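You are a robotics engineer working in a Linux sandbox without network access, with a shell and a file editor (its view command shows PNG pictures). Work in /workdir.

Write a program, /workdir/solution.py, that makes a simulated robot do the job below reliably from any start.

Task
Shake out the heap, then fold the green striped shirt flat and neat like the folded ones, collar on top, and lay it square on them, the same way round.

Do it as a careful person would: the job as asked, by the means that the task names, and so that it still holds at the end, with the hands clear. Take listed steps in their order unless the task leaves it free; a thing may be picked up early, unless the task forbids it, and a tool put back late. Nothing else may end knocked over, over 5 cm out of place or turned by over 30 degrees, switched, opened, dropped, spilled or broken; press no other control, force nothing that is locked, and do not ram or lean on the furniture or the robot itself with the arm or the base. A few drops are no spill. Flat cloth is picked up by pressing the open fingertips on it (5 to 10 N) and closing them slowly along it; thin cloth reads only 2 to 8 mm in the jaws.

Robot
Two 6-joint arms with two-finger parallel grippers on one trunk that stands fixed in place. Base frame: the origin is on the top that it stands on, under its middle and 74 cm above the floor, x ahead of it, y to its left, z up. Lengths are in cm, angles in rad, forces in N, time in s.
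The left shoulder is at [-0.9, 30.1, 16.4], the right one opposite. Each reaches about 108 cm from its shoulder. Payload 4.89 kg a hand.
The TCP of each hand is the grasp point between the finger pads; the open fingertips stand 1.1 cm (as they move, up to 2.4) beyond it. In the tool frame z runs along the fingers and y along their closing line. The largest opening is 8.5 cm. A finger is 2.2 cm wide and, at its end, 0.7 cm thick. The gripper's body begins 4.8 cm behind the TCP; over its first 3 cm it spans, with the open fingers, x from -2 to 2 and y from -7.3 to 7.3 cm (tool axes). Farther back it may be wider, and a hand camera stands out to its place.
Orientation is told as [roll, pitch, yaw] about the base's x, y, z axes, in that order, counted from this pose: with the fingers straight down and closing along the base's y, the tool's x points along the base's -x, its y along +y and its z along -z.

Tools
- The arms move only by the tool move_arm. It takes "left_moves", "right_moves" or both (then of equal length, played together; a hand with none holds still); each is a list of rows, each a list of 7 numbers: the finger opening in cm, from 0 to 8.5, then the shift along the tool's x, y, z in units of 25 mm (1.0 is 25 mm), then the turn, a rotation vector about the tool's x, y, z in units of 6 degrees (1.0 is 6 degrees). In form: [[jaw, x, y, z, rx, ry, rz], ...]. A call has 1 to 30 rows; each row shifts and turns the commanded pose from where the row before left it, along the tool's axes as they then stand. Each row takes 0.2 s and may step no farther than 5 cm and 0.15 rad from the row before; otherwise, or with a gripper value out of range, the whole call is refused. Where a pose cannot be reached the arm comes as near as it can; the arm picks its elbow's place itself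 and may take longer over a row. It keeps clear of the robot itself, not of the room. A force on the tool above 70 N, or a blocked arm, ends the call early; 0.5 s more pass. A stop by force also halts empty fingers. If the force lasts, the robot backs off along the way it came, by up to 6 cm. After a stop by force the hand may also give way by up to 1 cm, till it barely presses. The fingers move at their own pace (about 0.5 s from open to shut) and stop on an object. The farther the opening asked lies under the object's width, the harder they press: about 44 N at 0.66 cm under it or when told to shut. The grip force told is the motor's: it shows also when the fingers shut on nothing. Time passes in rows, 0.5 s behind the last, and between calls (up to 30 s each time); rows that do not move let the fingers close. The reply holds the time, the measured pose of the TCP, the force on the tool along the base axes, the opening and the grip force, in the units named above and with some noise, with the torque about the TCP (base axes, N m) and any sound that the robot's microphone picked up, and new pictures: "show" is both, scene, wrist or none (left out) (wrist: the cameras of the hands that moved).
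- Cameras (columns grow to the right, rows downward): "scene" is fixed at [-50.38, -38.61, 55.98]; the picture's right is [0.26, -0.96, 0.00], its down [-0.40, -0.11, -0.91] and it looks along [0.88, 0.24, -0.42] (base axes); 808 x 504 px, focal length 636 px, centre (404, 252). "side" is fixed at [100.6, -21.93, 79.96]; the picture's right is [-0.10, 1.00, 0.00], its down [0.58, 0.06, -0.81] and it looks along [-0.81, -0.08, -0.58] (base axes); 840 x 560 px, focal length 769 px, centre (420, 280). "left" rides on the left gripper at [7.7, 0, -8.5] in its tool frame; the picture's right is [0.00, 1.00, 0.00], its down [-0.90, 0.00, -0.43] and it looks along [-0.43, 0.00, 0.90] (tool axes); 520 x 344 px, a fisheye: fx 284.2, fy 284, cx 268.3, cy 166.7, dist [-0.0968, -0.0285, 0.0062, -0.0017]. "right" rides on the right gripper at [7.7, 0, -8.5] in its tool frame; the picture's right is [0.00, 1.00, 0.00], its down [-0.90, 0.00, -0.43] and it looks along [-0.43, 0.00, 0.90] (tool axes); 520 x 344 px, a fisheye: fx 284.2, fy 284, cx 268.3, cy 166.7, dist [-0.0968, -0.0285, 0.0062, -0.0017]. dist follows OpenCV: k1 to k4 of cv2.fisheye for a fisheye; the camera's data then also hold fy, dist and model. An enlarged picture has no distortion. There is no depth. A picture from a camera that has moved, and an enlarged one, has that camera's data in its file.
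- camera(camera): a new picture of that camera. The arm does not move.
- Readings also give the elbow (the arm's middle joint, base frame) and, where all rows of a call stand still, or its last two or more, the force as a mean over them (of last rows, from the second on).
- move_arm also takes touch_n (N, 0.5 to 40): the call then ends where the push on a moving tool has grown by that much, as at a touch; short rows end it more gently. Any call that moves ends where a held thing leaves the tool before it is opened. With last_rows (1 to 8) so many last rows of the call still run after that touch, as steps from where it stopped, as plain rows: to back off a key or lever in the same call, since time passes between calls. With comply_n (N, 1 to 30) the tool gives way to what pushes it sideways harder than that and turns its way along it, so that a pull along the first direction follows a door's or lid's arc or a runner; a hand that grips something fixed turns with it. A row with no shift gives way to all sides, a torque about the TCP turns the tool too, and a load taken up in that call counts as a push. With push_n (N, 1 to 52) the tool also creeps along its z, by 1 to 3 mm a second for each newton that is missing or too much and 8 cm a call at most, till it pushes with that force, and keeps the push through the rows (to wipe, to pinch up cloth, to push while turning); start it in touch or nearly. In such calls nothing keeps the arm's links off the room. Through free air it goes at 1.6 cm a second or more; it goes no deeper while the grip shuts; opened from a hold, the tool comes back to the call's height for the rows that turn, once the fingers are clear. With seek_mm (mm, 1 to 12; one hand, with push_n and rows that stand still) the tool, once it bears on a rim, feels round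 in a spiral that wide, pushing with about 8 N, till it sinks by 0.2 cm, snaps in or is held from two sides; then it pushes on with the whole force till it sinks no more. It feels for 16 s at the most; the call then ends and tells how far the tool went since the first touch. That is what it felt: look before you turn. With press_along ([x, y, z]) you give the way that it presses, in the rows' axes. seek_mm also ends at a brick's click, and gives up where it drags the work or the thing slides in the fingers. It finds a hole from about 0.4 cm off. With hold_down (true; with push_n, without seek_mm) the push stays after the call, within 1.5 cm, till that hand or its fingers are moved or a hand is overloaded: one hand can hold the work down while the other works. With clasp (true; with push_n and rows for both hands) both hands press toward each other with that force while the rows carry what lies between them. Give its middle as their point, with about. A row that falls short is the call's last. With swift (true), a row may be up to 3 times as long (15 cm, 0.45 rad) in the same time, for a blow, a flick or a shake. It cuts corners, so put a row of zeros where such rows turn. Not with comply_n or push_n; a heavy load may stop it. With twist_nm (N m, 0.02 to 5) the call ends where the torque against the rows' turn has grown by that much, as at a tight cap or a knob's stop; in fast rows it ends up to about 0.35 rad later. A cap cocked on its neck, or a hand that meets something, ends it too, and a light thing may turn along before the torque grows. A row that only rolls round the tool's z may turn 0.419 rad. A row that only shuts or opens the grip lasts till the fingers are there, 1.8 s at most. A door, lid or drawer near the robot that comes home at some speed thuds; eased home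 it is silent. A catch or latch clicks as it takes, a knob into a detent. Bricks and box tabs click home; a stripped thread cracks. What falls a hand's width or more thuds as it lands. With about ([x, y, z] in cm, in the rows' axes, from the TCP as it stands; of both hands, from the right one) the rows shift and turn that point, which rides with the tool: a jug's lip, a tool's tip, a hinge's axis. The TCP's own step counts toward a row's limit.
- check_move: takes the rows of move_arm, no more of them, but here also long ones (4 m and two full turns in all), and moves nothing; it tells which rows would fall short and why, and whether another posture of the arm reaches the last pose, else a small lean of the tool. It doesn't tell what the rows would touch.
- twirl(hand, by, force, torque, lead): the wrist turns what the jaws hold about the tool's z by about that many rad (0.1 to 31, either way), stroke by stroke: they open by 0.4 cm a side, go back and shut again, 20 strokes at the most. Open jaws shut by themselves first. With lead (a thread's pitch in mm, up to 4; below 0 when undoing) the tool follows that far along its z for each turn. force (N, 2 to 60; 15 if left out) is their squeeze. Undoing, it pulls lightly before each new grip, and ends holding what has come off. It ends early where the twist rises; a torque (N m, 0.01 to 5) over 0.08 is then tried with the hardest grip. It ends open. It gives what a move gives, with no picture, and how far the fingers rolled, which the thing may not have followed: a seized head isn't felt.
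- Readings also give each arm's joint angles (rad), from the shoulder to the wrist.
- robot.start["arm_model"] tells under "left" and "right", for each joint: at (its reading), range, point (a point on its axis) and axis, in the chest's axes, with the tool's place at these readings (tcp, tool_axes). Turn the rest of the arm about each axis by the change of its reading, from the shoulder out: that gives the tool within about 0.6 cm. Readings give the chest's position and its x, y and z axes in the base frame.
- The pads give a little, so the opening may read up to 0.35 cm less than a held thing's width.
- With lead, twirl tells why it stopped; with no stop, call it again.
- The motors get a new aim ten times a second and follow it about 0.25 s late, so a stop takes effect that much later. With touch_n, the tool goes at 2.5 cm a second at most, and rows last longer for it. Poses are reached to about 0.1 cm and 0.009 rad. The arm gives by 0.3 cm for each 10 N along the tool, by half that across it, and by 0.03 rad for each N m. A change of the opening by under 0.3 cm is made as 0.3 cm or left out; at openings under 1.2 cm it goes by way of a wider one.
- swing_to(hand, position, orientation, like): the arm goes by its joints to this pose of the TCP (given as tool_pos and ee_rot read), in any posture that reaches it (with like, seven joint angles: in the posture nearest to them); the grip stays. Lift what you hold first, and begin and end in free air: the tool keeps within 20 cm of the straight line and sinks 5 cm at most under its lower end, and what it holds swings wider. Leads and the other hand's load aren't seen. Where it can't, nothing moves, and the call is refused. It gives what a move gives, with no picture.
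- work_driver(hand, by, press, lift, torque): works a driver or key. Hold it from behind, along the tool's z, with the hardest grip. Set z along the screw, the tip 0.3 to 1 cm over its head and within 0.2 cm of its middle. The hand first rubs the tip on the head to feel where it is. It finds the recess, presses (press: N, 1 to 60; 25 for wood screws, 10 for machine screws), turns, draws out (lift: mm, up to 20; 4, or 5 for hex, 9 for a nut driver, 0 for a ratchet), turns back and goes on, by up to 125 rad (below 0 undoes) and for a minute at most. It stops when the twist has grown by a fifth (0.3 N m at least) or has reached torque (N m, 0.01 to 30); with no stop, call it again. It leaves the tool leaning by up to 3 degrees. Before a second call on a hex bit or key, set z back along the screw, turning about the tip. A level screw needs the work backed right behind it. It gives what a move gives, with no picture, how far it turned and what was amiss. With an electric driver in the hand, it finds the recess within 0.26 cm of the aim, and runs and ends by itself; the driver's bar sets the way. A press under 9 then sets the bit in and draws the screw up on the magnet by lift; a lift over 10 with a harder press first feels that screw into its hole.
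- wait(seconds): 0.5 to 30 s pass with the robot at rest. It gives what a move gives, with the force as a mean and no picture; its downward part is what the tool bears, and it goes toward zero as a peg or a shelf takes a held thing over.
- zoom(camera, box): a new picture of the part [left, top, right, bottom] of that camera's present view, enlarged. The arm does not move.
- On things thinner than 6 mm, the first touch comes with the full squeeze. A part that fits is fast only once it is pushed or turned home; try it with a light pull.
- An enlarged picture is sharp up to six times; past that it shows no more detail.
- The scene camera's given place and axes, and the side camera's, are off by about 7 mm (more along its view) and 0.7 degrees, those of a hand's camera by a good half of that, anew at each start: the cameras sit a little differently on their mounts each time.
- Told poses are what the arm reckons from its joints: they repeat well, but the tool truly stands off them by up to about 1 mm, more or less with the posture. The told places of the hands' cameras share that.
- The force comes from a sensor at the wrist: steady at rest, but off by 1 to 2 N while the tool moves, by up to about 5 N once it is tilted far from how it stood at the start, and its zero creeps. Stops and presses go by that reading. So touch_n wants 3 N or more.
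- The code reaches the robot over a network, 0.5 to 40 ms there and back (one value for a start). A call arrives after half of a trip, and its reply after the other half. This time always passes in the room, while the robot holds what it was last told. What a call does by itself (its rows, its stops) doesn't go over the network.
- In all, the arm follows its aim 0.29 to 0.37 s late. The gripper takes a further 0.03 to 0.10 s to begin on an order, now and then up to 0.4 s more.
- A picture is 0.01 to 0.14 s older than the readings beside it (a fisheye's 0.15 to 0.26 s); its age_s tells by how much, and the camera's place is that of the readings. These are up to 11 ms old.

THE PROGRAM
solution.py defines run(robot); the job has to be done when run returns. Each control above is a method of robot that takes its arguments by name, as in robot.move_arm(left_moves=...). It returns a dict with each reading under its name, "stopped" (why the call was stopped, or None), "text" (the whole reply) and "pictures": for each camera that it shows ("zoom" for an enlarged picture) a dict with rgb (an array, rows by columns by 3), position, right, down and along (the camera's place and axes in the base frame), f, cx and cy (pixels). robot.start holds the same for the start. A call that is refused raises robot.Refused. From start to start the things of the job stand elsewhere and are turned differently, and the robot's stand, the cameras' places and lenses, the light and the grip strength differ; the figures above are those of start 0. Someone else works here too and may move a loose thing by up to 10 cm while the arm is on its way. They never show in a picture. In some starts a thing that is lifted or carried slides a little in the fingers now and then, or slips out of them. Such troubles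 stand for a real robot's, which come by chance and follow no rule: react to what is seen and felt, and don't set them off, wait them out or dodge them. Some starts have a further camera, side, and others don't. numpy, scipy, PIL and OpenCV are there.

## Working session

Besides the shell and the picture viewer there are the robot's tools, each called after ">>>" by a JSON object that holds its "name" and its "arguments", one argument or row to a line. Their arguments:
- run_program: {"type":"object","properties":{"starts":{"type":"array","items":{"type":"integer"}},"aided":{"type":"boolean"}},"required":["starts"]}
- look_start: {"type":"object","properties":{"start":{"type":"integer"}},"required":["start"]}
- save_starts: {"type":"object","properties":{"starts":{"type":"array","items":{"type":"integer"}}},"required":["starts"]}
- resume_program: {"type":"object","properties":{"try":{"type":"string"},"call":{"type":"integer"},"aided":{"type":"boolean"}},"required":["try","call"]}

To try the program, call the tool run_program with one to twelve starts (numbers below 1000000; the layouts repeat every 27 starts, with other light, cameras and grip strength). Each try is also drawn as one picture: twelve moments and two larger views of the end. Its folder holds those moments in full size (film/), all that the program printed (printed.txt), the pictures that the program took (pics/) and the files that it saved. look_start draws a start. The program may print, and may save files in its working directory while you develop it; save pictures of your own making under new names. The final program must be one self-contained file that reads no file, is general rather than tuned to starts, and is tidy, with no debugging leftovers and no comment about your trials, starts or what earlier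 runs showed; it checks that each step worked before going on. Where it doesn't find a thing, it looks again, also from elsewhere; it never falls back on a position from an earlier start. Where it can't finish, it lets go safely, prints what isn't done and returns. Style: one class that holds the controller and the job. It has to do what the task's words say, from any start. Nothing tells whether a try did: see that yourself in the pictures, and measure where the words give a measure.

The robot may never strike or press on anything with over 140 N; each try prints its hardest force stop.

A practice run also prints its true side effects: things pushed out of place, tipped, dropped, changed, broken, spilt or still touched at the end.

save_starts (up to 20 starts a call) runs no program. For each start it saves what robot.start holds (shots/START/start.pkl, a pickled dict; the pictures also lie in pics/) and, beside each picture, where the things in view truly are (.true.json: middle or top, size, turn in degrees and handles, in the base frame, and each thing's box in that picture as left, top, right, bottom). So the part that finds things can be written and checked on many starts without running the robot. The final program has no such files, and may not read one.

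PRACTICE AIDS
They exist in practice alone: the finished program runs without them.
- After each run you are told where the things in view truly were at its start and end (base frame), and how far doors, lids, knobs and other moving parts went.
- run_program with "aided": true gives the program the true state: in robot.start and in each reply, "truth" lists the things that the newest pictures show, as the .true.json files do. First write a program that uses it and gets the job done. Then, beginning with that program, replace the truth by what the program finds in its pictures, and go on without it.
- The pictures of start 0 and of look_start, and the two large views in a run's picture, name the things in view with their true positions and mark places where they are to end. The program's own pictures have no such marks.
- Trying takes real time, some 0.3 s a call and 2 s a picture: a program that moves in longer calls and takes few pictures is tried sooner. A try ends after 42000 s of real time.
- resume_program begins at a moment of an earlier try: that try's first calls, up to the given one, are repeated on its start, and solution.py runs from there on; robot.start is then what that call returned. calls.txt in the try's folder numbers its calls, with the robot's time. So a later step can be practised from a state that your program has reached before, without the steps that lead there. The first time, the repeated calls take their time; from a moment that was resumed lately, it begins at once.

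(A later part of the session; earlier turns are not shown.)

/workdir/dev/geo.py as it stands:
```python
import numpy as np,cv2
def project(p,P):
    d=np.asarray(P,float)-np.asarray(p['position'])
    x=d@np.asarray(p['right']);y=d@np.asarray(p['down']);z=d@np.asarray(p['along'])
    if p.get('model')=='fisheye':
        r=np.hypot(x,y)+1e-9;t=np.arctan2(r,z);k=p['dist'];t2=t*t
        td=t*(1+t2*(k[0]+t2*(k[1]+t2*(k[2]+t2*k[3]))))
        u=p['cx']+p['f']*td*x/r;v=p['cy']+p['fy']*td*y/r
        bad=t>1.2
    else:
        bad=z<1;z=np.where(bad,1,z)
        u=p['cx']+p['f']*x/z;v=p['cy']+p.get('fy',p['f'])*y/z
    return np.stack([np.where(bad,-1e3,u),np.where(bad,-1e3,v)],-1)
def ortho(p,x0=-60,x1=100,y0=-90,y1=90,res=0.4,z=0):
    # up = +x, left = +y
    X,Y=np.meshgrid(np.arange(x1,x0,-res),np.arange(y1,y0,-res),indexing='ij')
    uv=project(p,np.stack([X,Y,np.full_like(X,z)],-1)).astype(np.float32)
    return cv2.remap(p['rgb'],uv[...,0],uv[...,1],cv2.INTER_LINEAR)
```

View /tmp/s.jpg

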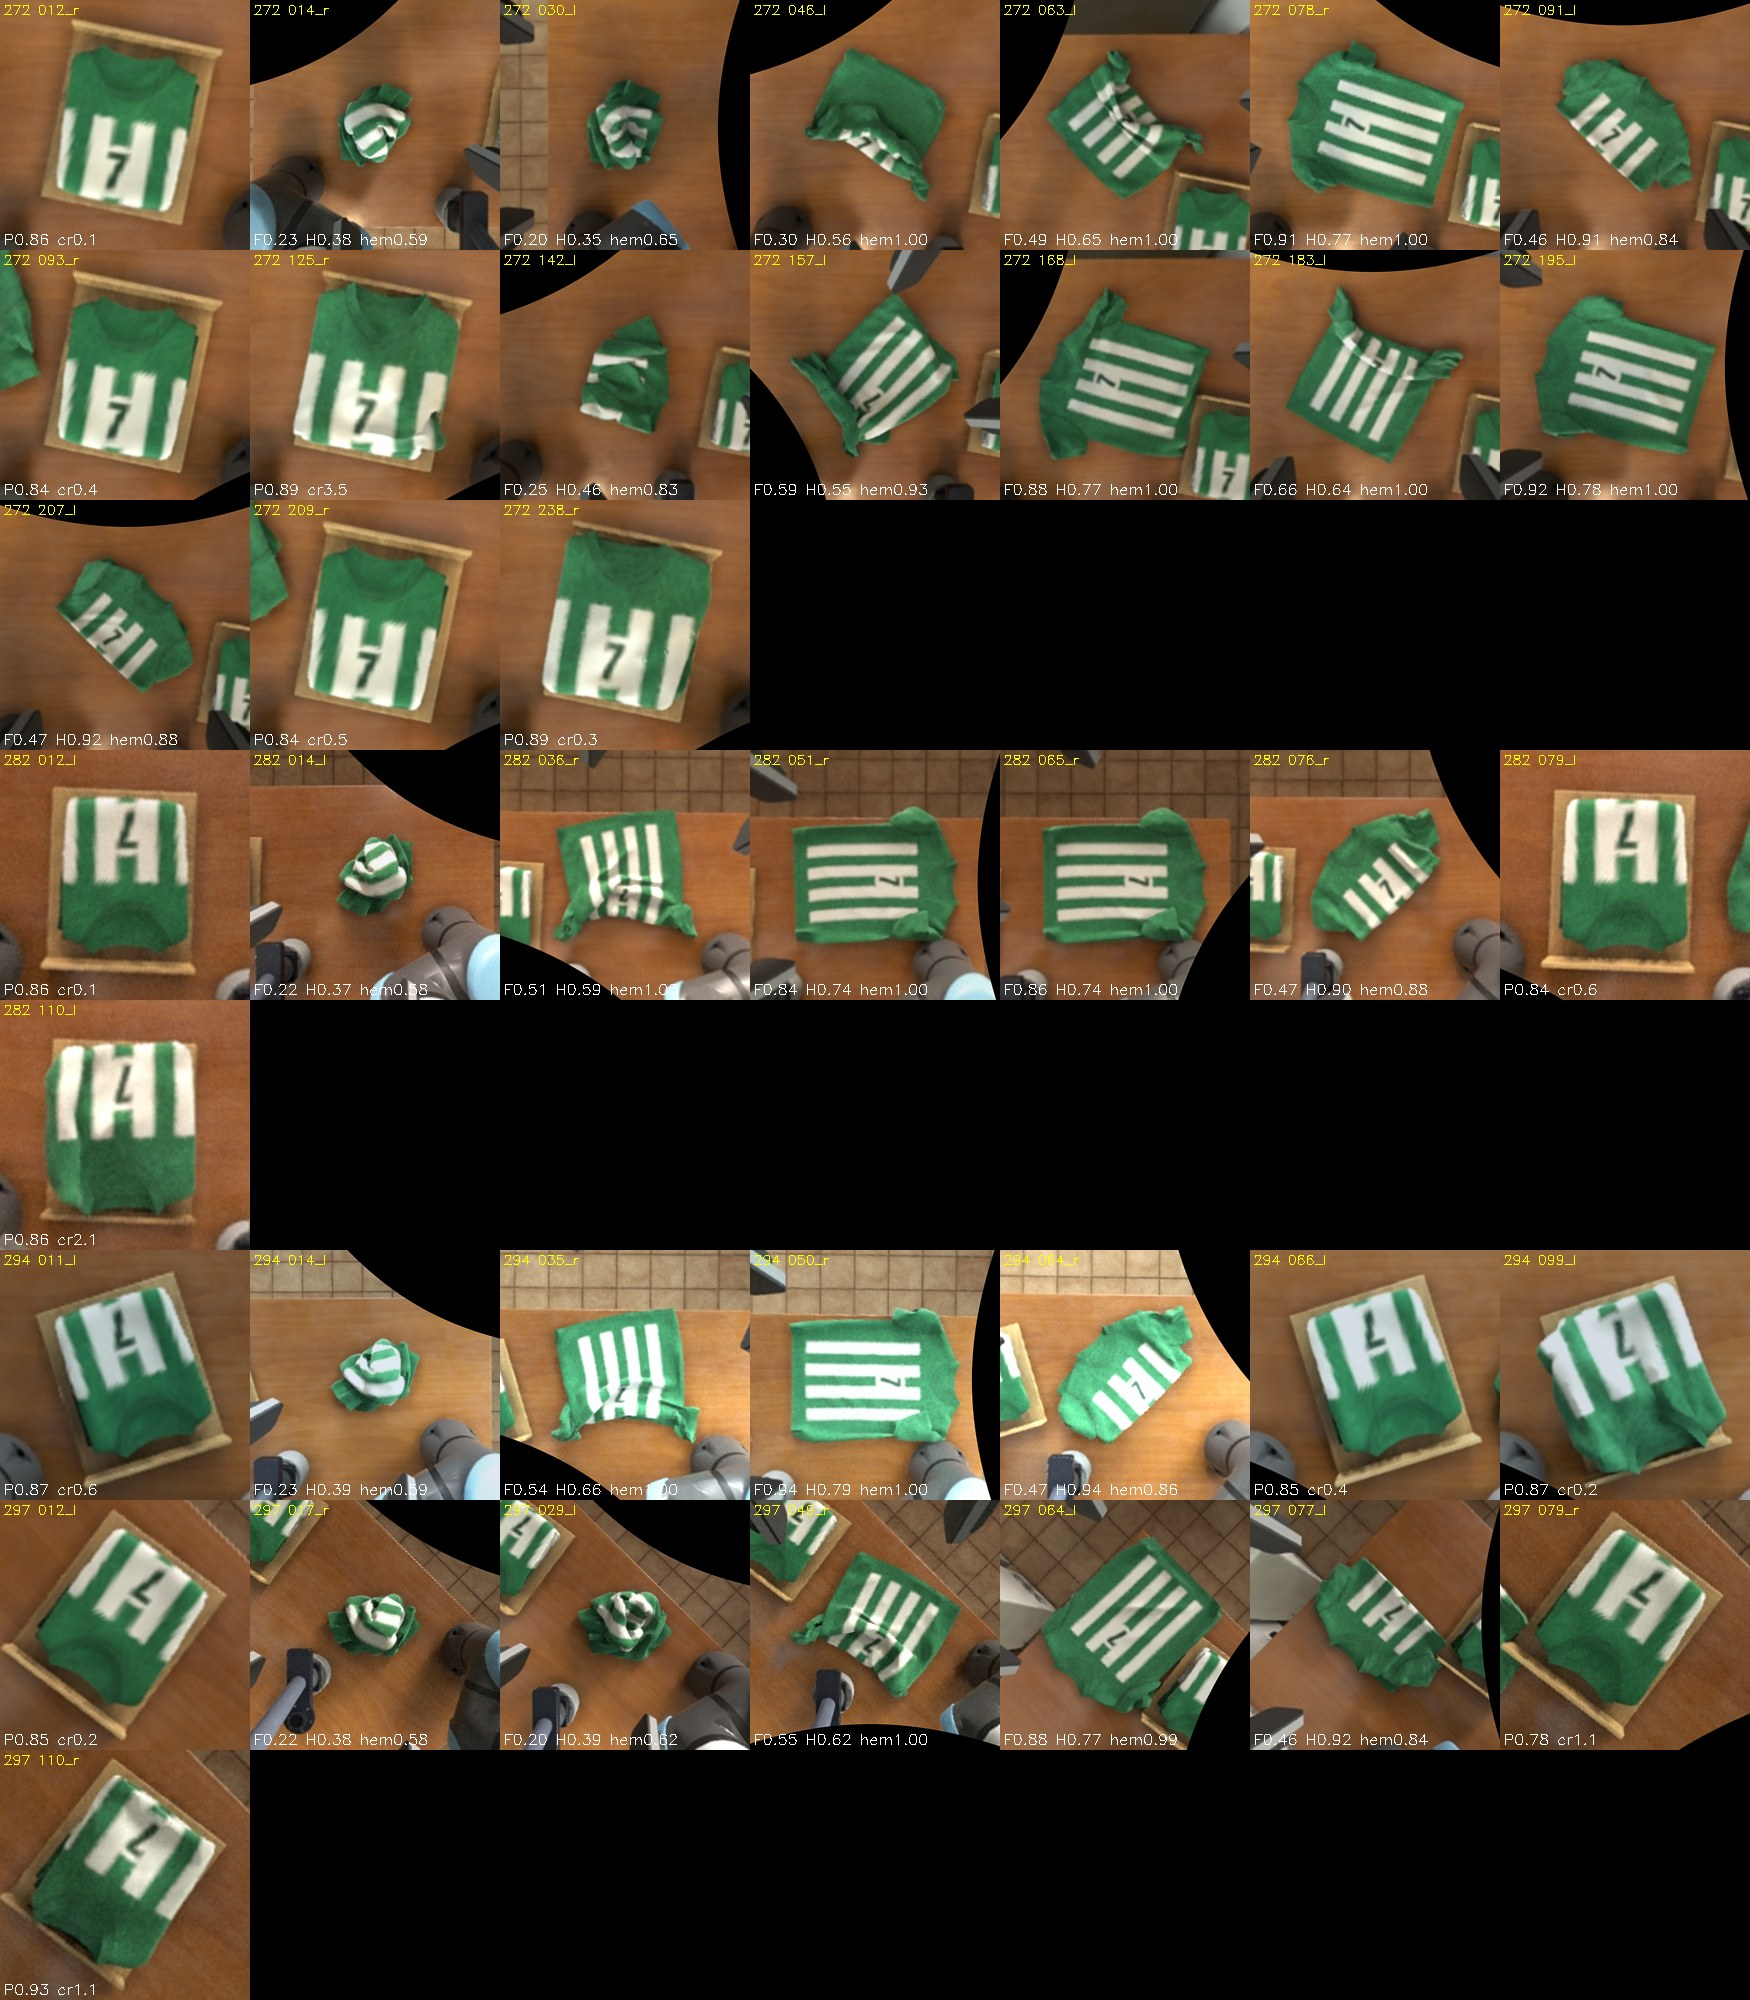

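View /workdir/runs/057_start294/film.png

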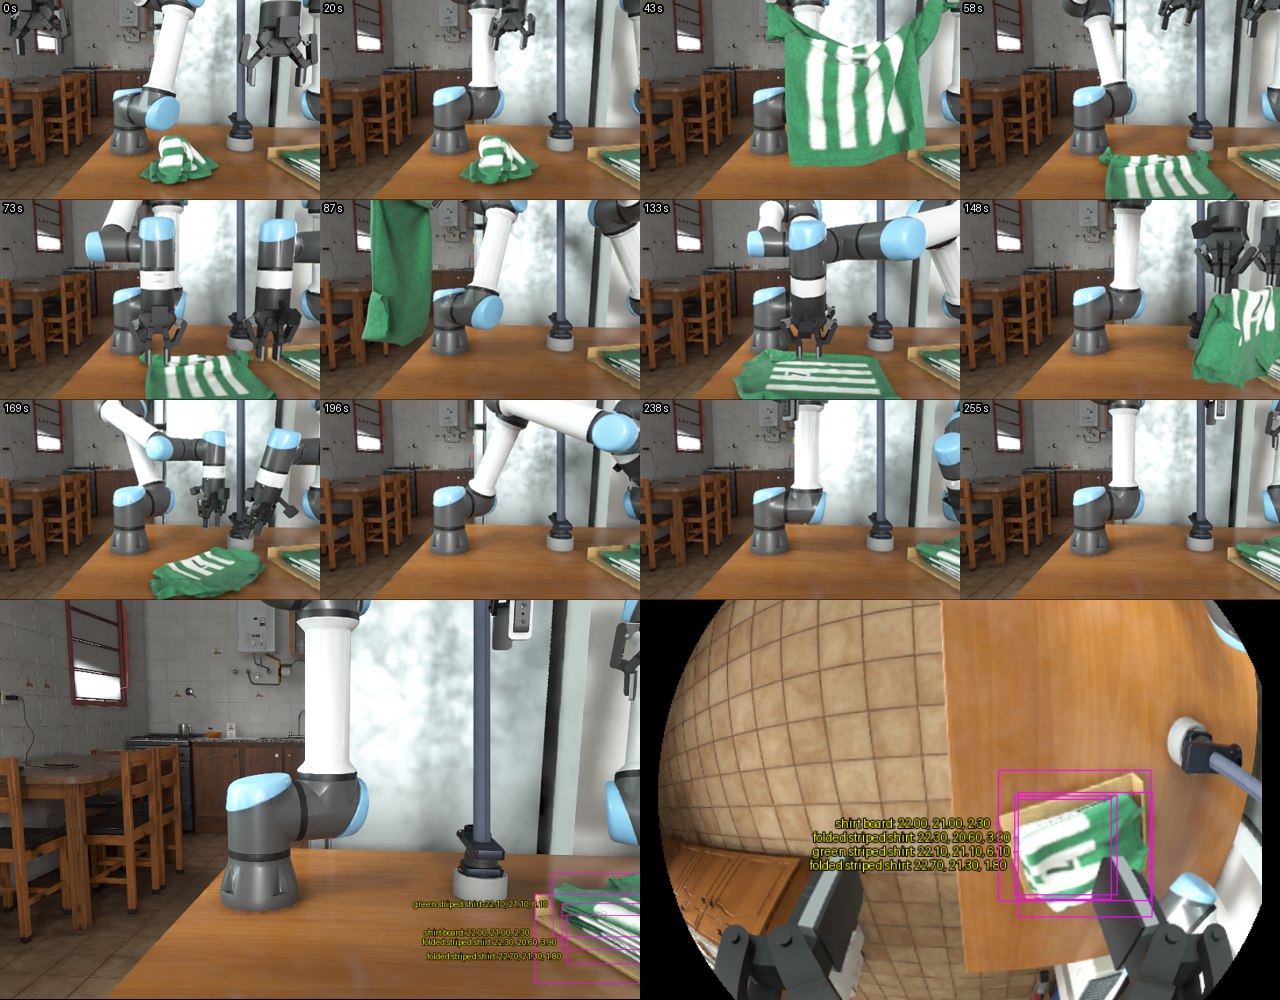

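View /workdir/runs/057_start282/film.png

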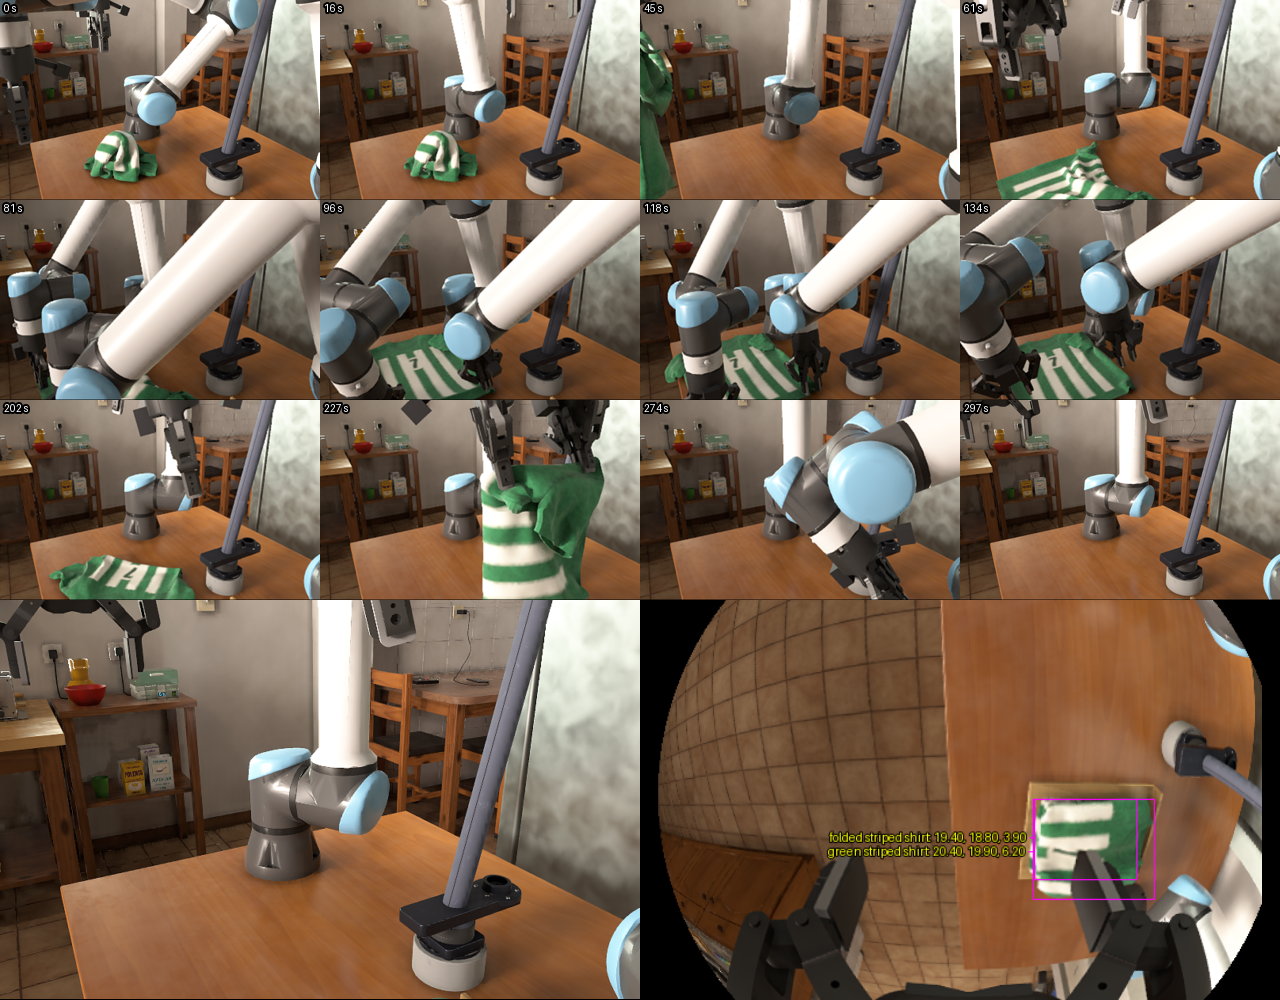

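>>> {"name": "run_program", "arguments": {
  "starts": [258,259,268,269,273,274,275,278,281,283,287,290]
}}

```text
start 258: the program ran to its end; ended at 218 s after 74 calls; force stops 0; side effects: none; picture: runs/058_start258/film.png
truly, at the start (base frame, cm): green striped shirt middle [58.0, -27.9, 3.2], its own corners (two of the hem, then the upper outer ends) [[64.6, -23.5, 0.1], [58.7, -27.8, 0.1], [48.7, -21.8, 0.1], [66.6, -31.8, 0.1]], the middle of its top edge [49.6, -30.2, 0.5], 20% lying open; folded striped shirt middle [25.0, 5.3, 3.9], turned 130.0 degrees; folded striped shirt middle [25.1, 6.2, 1.8], turned 127.0 degrees
truly, at the end (base frame, cm): green striped shirt middle [25.4, 5.6, 6.2], its own corners (two of the hem, then the upper outer ends) [[19.7, -3.6, 5.1], [17.7, 1.0, 5.2], [24.3, 5.3, 5.7], [21.3, 6.8, 6.9]], the middle of its top edge [16.6, -1.1, 5.1], 28% lying open; folded striped shirt middle [25.0, 5.3, 3.9], turned 130.0 degrees
The shirt lies folded on the pile.

start 259: the program ran to its end; ended at 207 s after 70 calls; force stops 0; side effects: none; picture: runs/058_start259/film.png
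truly, at the start (base frame, cm): green striped shirt middle [51.1, -28.1, 3.2], its own corners (two of the hem, then the upper outer ends) [[57.2, -22.9, 0.1], [51.8, -27.9, 0.1], [41.2, -23.1, 0.1], [60.1, -30.9, 0.1]], the middle of its top edge [43.0, -31.3, 0.5], 21% lying open
truly, at the end (base frame, cm): green striped shirt middle [21.9, 8.4, 6.2], its own corners (two of the hem, then the upper outer ends) [[17.1, -1.4, 5.1], [15.7, 3.5, 5.1], [19.7, 8.2, 5.2], [20.7, 7.3, 7.0]], the middle of its top edge [13.4, 0.4, 5.8], 28% lying open; folded striped shirt middle [21.6, 8.5, 3.9], turned 135.0 degrees; folded striped shirt middle [21.5, 9.4, 1.8], turned 132.0 degrees; shirt board middle [21.1, 8.8, 2.3], turned 134.0 degrees
The shirt lies folded on the pile.

start 268: the program ran to its end; ended at 217 s after 70 calls; force stops 0; side effects: none; picture: runs/058_start268/film.png
truly, at the start (base frame, cm): green striped shirt middle [50.8, -14.7, 3.2], its own corners (two of the hem, then the upper outer ends) [[56.3, -9.1, 0.1], [51.5, -14.5, 0.1], [40.4, -10.7, 0.1], [60.0, -16.8, 0.1]], the middle of its top edge [43.0, -18.7, 0.5], 21% lying open
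truly, at the end (base frame, cm): green striped shirt middle [16.8, 13.9, 6.3], its own corners (two of the hem, then the upper outer ends) [[12.1, 4.8, 5.1], [10.7, 7.7, 5.1], [15.1, 13.7, 5.2], [15.5, 14.5, 7.6]], the middle of its top edge [9.6, 5.3, 5.2], 28% lying open; folded striped shirt middle [16.6, 13.6, 3.9], turned 139.0 degrees; folded striped shirt middle [16.5, 14.4, 1.8], turned 137.0 degrees; shirt board middle [16.1, 13.8, 2.3], turned 138.0 degrees
The shirt lies folded on the pile.

start 269: the program ran to its end; ended at 207 s after 70 calls; force stops 0; side effects: none; picture: runs/058_start269/film.png
truly, at the start (base frame, cm): green striped shirt middle [27.4, -11.1, 3.2], its own corners (two of the hem, then the upper outer ends) [[34.9, -13.7, 0.1], [27.9, -11.7, 0.1], [26.5, -0.1, 0.1], [29.6, -20.4, 0.1]], the middle of its top edge [20.5, -5.9, 0.5], 21% lying open; folded striped shirt middle [30.5, 25.3, 3.9], turned 106.0 degrees
truly, at the end (base frame, cm): green striped shirt middle [30.9, 25.2, 6.2], its own corners (two of the hem, then the upper outer ends) [[22.1, 20.9, 5.2], [20.7, 24.0, 5.1], [29.0, 26.3, 5.6], [29.5, 27.5, 6.8]], the middle of its top edge [19.8, 22.1, 6.1], 28% lying open; folded striped shirt middle [30.5, 25.2, 3.9], turned 106.0 degrees
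The shirt lies folded on the pile.

start 273: the program ran to its end; ended at 246 s after 79 calls; force stops 0; side effects: none; picture: runs/058_start273/film.png
truly, at the start (base frame, cm): green striped shirt middle [45.0, -17.4, 3.2], its own corners (two of the hem, then the upper outer ends) [[50.3, -11.4, 0.1], [45.7, -17.2, 0.1], [34.5, -13.9, 0.1], [54.4, -18.9, 0.1]], the middle of its top edge [37.5, -21.8, 0.5], 21% lying open
truly, at the end (base frame, cm): green striped shirt middle [15.2, 18.4, 6.4], its own corners (two of the hem, then the upper outer ends) [[13.4, 7.9, 5.1], [12.9, 11.8, 5.1], [12.8, 17.6, 5.0], [11.9, 18.6, 7.4]], the middle of its top edge [10.2, 8.2, 5.1], 27% lying open; folded striped shirt middle [14.7, 17.7, 3.9], turned 154.0 degrees; folded striped shirt middle [14.4, 18.5, 1.8], turned 151.0 degrees; shirt board middle [14.2, 17.8, 2.3], turned 153.0 degrees
The shirt lies folded on the pile.

start 274: the program ran to its end; ended at 205 s after 71 calls; force stops 0; side effects: none; picture: runs/058_start274/film.png
truly, at the start (base frame, cm): green striped shirt middle [40.7, -7.6, 3.2], its own corners (two of the hem, then the upper outer ends) [[45.1, -0.9, 0.1], [41.4, -7.2, 0.1], [29.8, -5.7, 0.1], [50.2, -7.6, 0.1]], the middle of its top edge [34.0, -13.0, 0.5], 20% lying open
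truly, at the end (base frame, cm): green striped shirt middle [19.2, 20.8, 6.2], its own corners (two of the hem, then the upper outer ends) [[17.9, 9.8, 5.1], [15.4, 13.3, 5.1], [16.3, 19.5, 5.7], [17.2, 20.1, 7.5]], the middle of its top edge [14.1, 10.5, 5.4], 29% lying open; folded striped shirt middle [19.3, 20.2, 3.9], turned 152.0 degrees; folded striped shirt middle [19.1, 21.0, 1.8], turned 149.0 degrees; shirt board middle [18.8, 20.3, 2.3], turned 151.0 degrees
The shirt lies folded on the pile.

start 275: the program ran to its end; ended at 244 s after 76 calls; force stops 0; side effects: none; picture: runs/058_start275/film.png
truly, at the start (base frame, cm): green striped shirt middle [24.0, -25.9, 3.2], its own corners (two of the hem, then the upper outer ends) [[31.9, -27.1, 0.1], [24.6, -26.4, 0.1], [21.2, -15.2, 0.1], [27.9, -34.6, 0.1]], the middle of its top edge [16.3, -22.0, 0.5], 21% lying open; folded striped shirt middle [19.3, 20.4, 3.9], turned 105.0 degrees; folded striped shirt middle [19.7, 21.1, 1.8], turned 102.0 degrees; shirt board middle [19.0, 20.8, 2.3], turned 104.0 degrees
truly, at the end (base frame, cm): green striped shirt middle [19.3, 21.1, 6.1], its own corners (two of the hem, then the upper outer ends) [[10.9, 15.7, 5.1], [9.6, 23.4, 5.1], [16.9, 21.0, 5.7], [17.6, 21.5, 7.0]], the middle of its top edge [8.5, 17.3, 5.0], 31% lying open; folded striped shirt middle [19.3, 20.4, 3.9], turned 105.0 degrees; folded striped shirt middle [19.7, 21.1, 1.8], turned 102.0 degrees; shirt board middle [19.0, 20.8, 2.3], turned 104.0 degrees
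The shirt lies folded on the pile.

start 278: the program ran to its end; ended at 203 s after 69 calls; force stops 0; side effects: none; picture: runs/058_start278/film.png
truly, at the start (base frame, cm): green striped shirt middle [38.5, -13.8, 3.2], its own corners (two of the hem, then the upper outer ends) [[44.1, -8.1, 0.1], [39.2, -13.6, 0.1], [28.2, -9.9, 0.1], [47.8, -15.8, 0.1]], the middle of its top edge [30.8, -17.9, 0.5], 21% lying open
truly, at the end (base frame, cm): green striped shirt middle [14.2, 18.5, 6.2], its own corners (two of the hem, then the upper outer ends) [[11.0, 9.5, 5.1], [7.2, 13.1, 5.1], [11.7, 19.1, 5.6], [11.6, 17.8, 7.2]], the middle of its top edge [8.0, 9.0, 5.2], 28% lying open; folded striped shirt middle [14.1, 18.0, 3.9], turned 145.0 degrees; folded striped shirt middle [13.9, 18.8, 1.8], turned 142.0 degrees; shirt board middle [13.6, 18.1, 2.3], turned 144.0 degrees
The shirt lies folded on the pile.

start 281: the program ran to its end; ended at 625 s after 193 calls; force stops 0; side effects: none; picture: runs/058_start281/film.png
truly, at the start (base frame, cm): green striped shirt middle [26.9, -17.9, 3.2], its own corners (two of the hem, then the upper outer ends) [[34.9, -17.4, 0.1], [27.6, -18.2, 0.1], [21.9, -8.1, 0.1], [32.5, -25.6, 0.1]], the middle of its top edge [18.5, -15.8, 0.5], 20% lying open
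truly, at the end (base frame, cm): green striped shirt middle [29.7, 28.3, 6.2], its own corners (two of the hem, then the upper outer ends) [[20.5, 22.5, 5.6], [21.7, 31.0, 5.1], [28.4, 29.7, 5.6], [28.3, 31.8, 6.8]], the middle of its top edge [18.5, 27.7, 5.4], 29% lying open; folded striped shirt middle [29.9, 27.9, 3.9], turned 86.0 degrees
The shirt lies folded on the pile.

start 283: the program ran to its end; ended at 267 s after 85 calls; force stops 0; side effects: none; picture: runs/058_start283/film.png
truly, at the start (base frame, cm): green striped shirt middle [20.8, 19.4, 3.2], its own corners (two of the hem, then the upper outer ends) [[12.9, 17.9, 0.1], [20.1, 19.6, 0.1], [27.0, 10.2, 0.1], [14.3, 26.3, 0.1]], the middle of its top edge [29.4, 18.2, 0.5], 20% lying open; folded striped shirt middle [22.0, -19.0, 3.9], turned -95.0 degrees
truly, at the end (base frame, cm): green striped shirt middle [21.8, -19.1, 6.2], its own corners (two of the hem, then the upper outer ends) [[30.6, -18.9, 5.9], [30.7, -23.9, 5.1], [23.8, -19.7, 5.1], [23.4, -22.1, 6.6]], the middle of its top edge [33.3, -19.2, 5.0], 29% lying open; folded striped shirt middle [22.0, -19.0, 3.9], turned -95.0 degrees; folded striped shirt middle [21.4, -19.5, 1.8], turned -98.0 degrees; shirt board middle [22.2, -19.5, 2.3], turned -97.0 degrees
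The shirt lies folded on the pile.

start 287: the program ran to its end; ended at 288 s after 94 calls; force stops 0; side effects: none; picture: runs/058_start287/film.png
truly, at the start (base frame, cm): green striped shirt middle [11.7, 16.4, 3.2], its own corners (two of the hem, then the upper outer ends) [[3.8, 14.9, 0.1], [11.0, 16.6, 0.1], [17.8, 7.1, 0.1], [5.2, 23.3, 0.1]], the middle of its top edge [20.3, 15.2, 0.5], 20% lying open; folded striped shirt middle [24.3, -19.7, 3.9], turned -111.0 degrees; folded striped shirt middle [23.5, -20.1, 1.8], turned -114.0 degrees; shirt board middle [24.2, -20.3, 2.3], turned -112.0 degrees
truly, at the end (base frame, cm): green striped shirt middle [23.9, -19.7, 6.2], its own corners (two of the hem, then the upper outer ends) [[34.2, -19.9, 5.1], [30.9, -24.4, 5.1], [27.0, -22.0, 5.1], [25.1, -19.8, 7.3]], the middle of its top edge [34.8, -23.2, 5.1], 29% lying open; folded striped shirt middle [24.3, -19.7, 3.9], turned -111.0 degrees; folded striped shirt middle [23.5, -20.1, 1.8], turned -114.0 degrees; shirt board middle [24.2, -20.2, 2.3], turned -112.0 degrees
The shirt lies folded on the pile.

start 290: the program ran to its end; ended at 734 s after 233 calls; force stops 0; side effects: none; picture: runs/058_start290/film.png
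truly, at the start (base frame, cm): green striped shirt middle [26.6, -2.2, 3.2], its own corners (two of the hem, then the upper outer ends) [[31.2, 4.3, 0.1], [27.2, -1.9, 0.1], [15.7, 0.1, 0.1], [36.0, -2.7, 0.1]], the middle of its top edge [19.6, -7.4, 0.5], 21% lying open
truly, at the end (base frame, cm): green striped shirt middle [-9.0, 24.1, 6.2], its own corners (two of the hem, then the upper outer ends) [[-11.2, 14.8, 5.1], [-13.6, 16.1, 5.1], [-6.4, 21.1, 6.1], [-8.9, 24.1, 5.3]], the middle of its top edge [-13.9, 14.0, 5.4], 29% lying open; folded striped shirt middle [-9.3, 23.5, 3.9], turned 157.0 degrees; folded striped shirt middle [-9.7, 24.3, 1.8], turned 154.0 degrees; shirt board middle [-9.9, 23.5, 2.3], turned 156.0 degrees
The shirt lies folded on the pile.
```

```bash
cd /workdir; cmp solution.py /tmp/final.py && echo same; python dev/final.py 058 "258:25.0,5.3,130 259:21.6,8.5,135 268:16.6,13.6,139 269:30.5,25.2,106 273:14.7,17.7,154 274:19.3,20.2,152 275:19.3,20.4,105 278:14.1,18.0,145 281:29.9,27.9,86 283:22.0,-19.0,-95 287:24.3,-19.7,-111 290:-9.3,23.5,157" /tmp/f.jpg; timeout 400 python dev/seq.py /tmp/s.jpg 058_start281 058_start290
```

```text
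same
058_start281 {'left': array([-4.,  6.]), 'right': array([-1., -0.])}
058_start290 {'left': array([-2.,  0.])}
```

View /tmp/f.jpg

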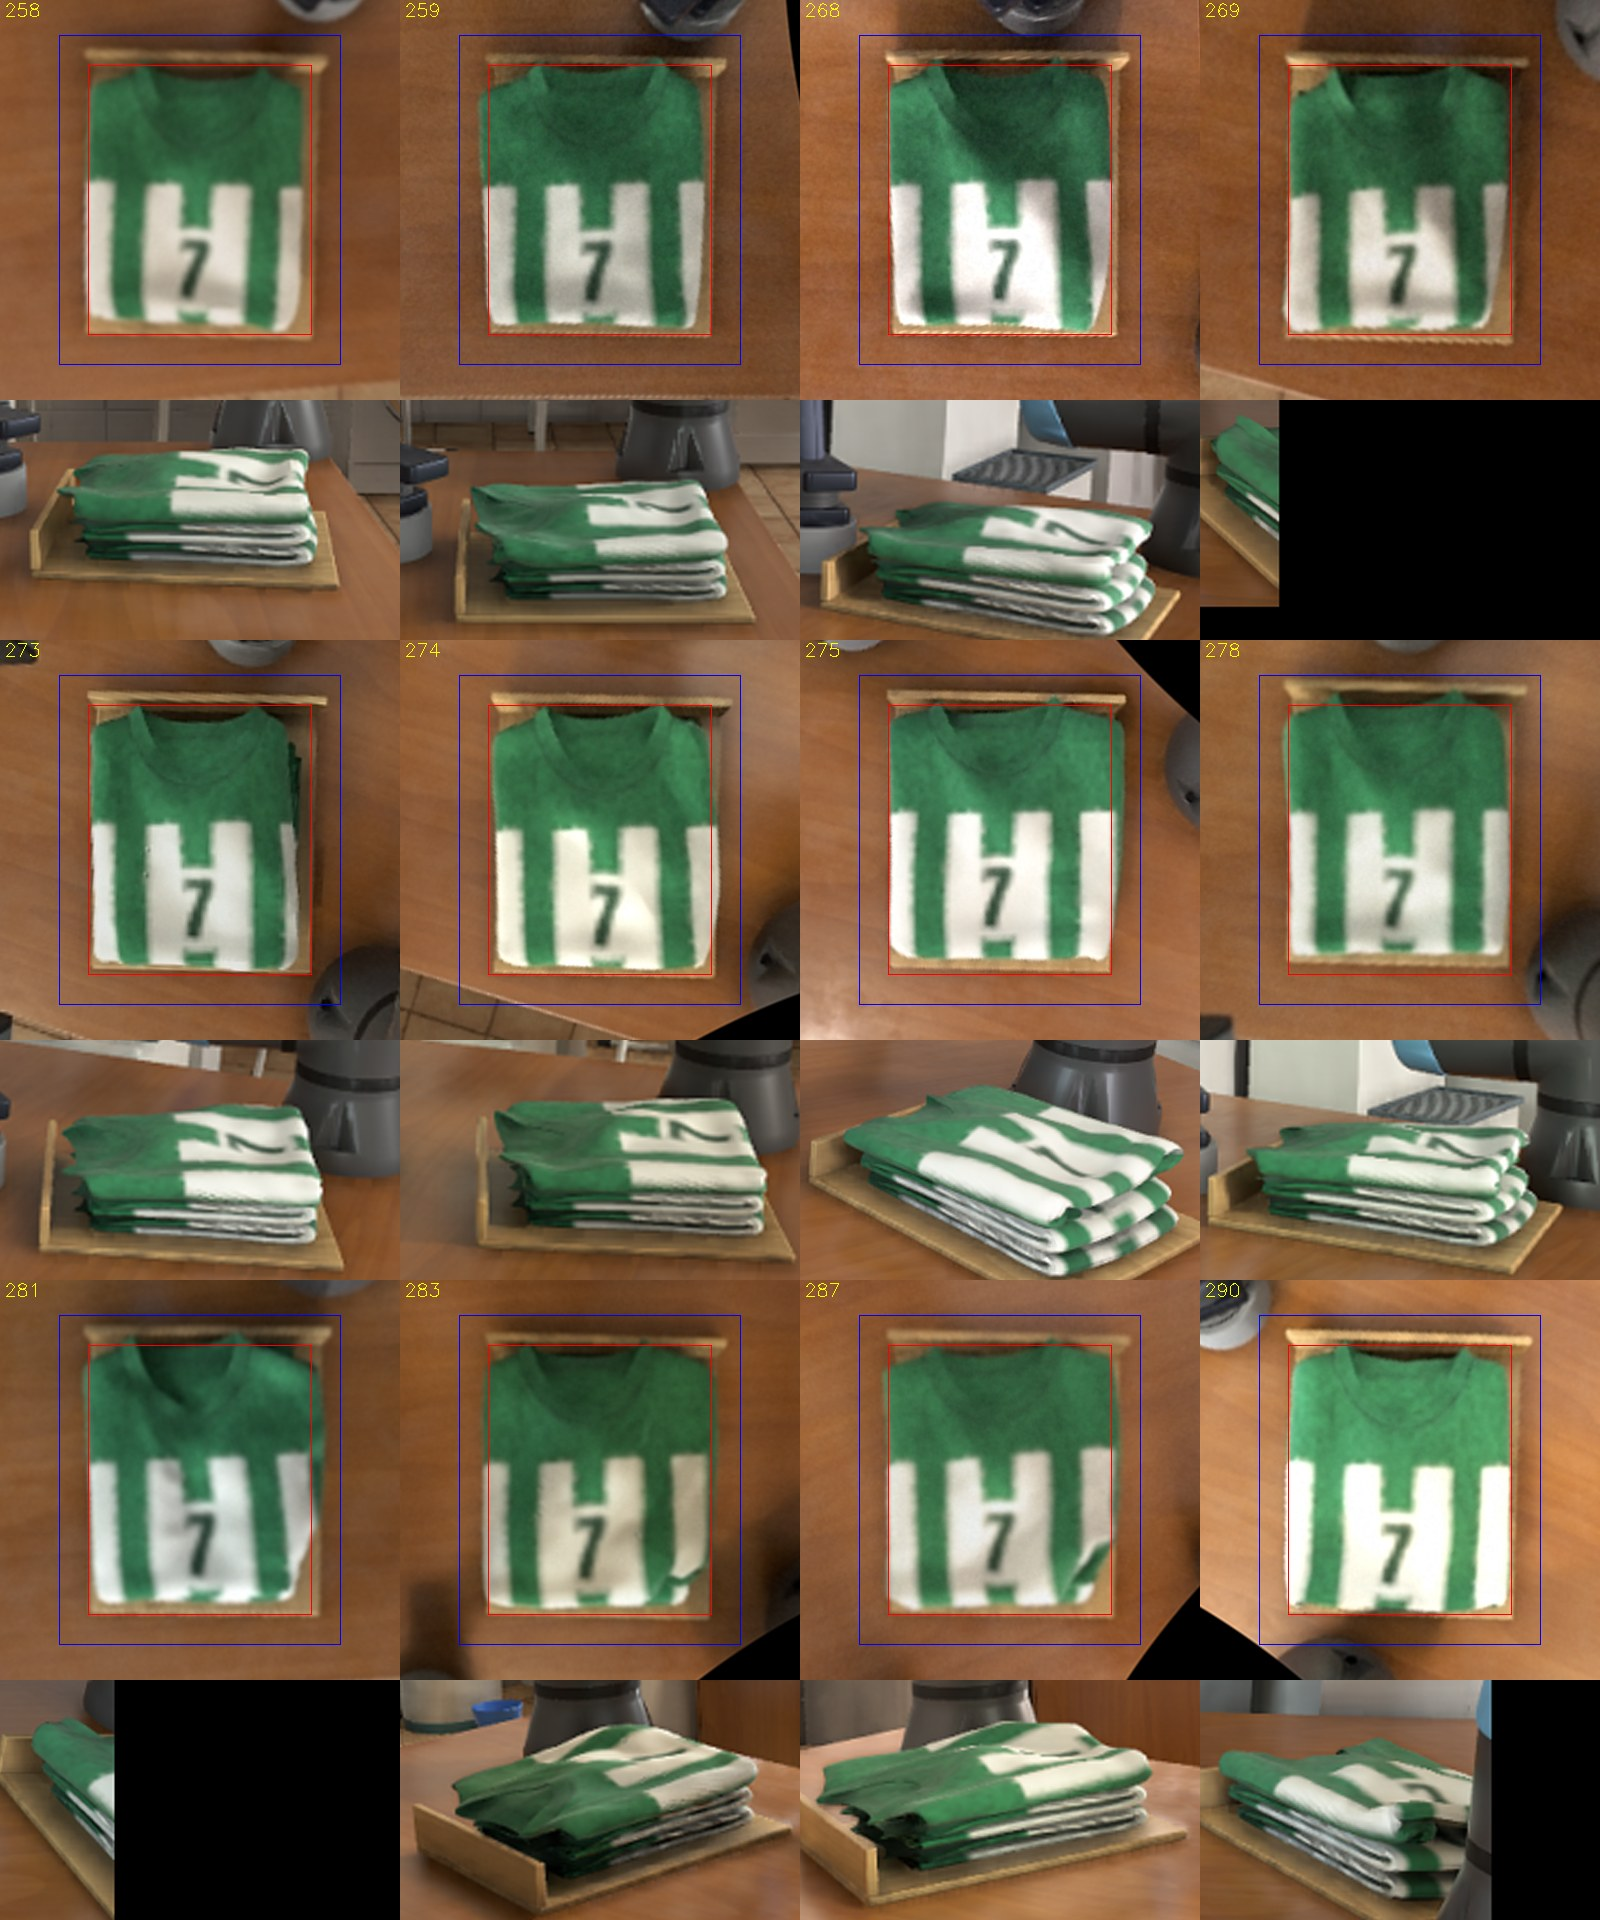

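View /tmp/s.jpg

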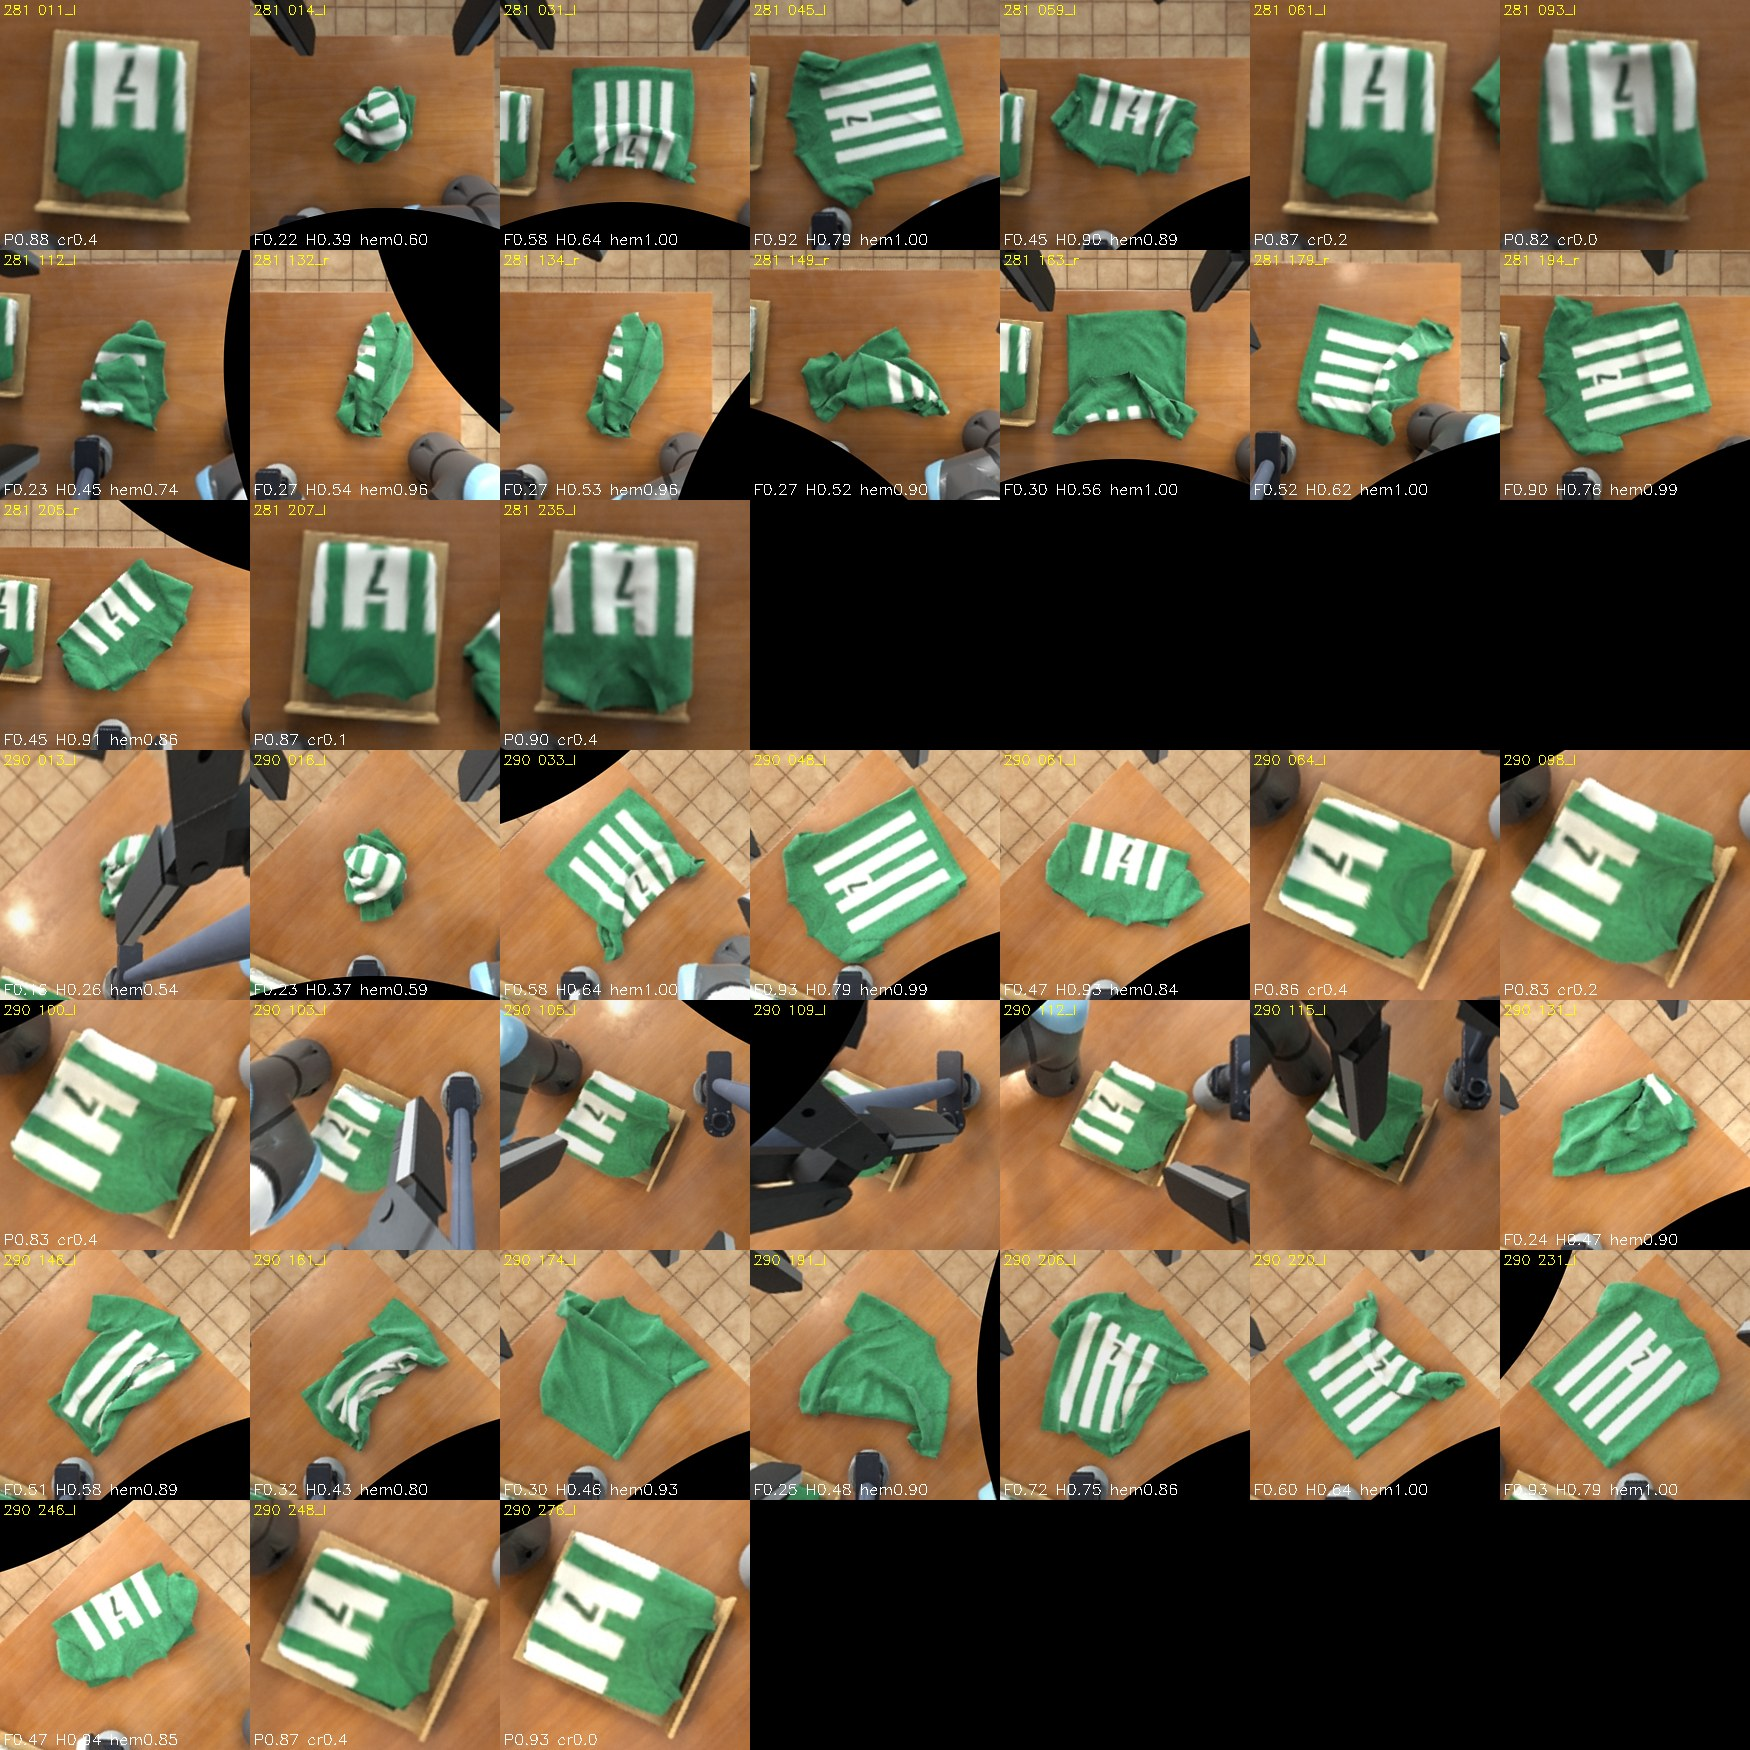

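```bash
cd /workdir; cat src_057/{a_geometry,b_vision,c_tracks,d_job}.py | cmp - solution.py && echo "unchanged since the last two runs"; wc -l solution.py; awk 'length>120' solution.py | wc -l; grep -n -E "^class |^import |^from |print\(" solution.py; grep -n -i -E "truth|open\(|pickle|imread|trial|debug|TODO" solution.py; echo "leftovers: none above = clean"
```

```text
unchanged since the last two runs
1301 solution.py
0
8:import contextlib
9:import itertools
10:from types import SimpleNamespace
12:import cv2
13:import numpy as np
14:from scipy import ndimage, optimize
15:from scipy.spatial.transform import Rotation
210:def front_print(u, v):
231:    tone, cloth = front_print(u, v) * inside, -0.5 * ((v > 17) & (u < 22) | (u < start - 1))
232:    plain = np.abs(sum(front_print(u + du, v + dv) for du, dv in mirrored((0.4, 0.4), (-0.4, 0.4)))) == 4
250:    return pattern(uv, tone=front_print(u + STRIPE_TO - 1.0, v) * inside, cloth=-1.0 * around)
582:class ShirtFolder:
1289:                    print("The shirt lies folded on the pile.")
1297:        print(f"Not done: the shirt is not {undone}.", *setbacks, sep="\n")
leftovers: none above = clean
```

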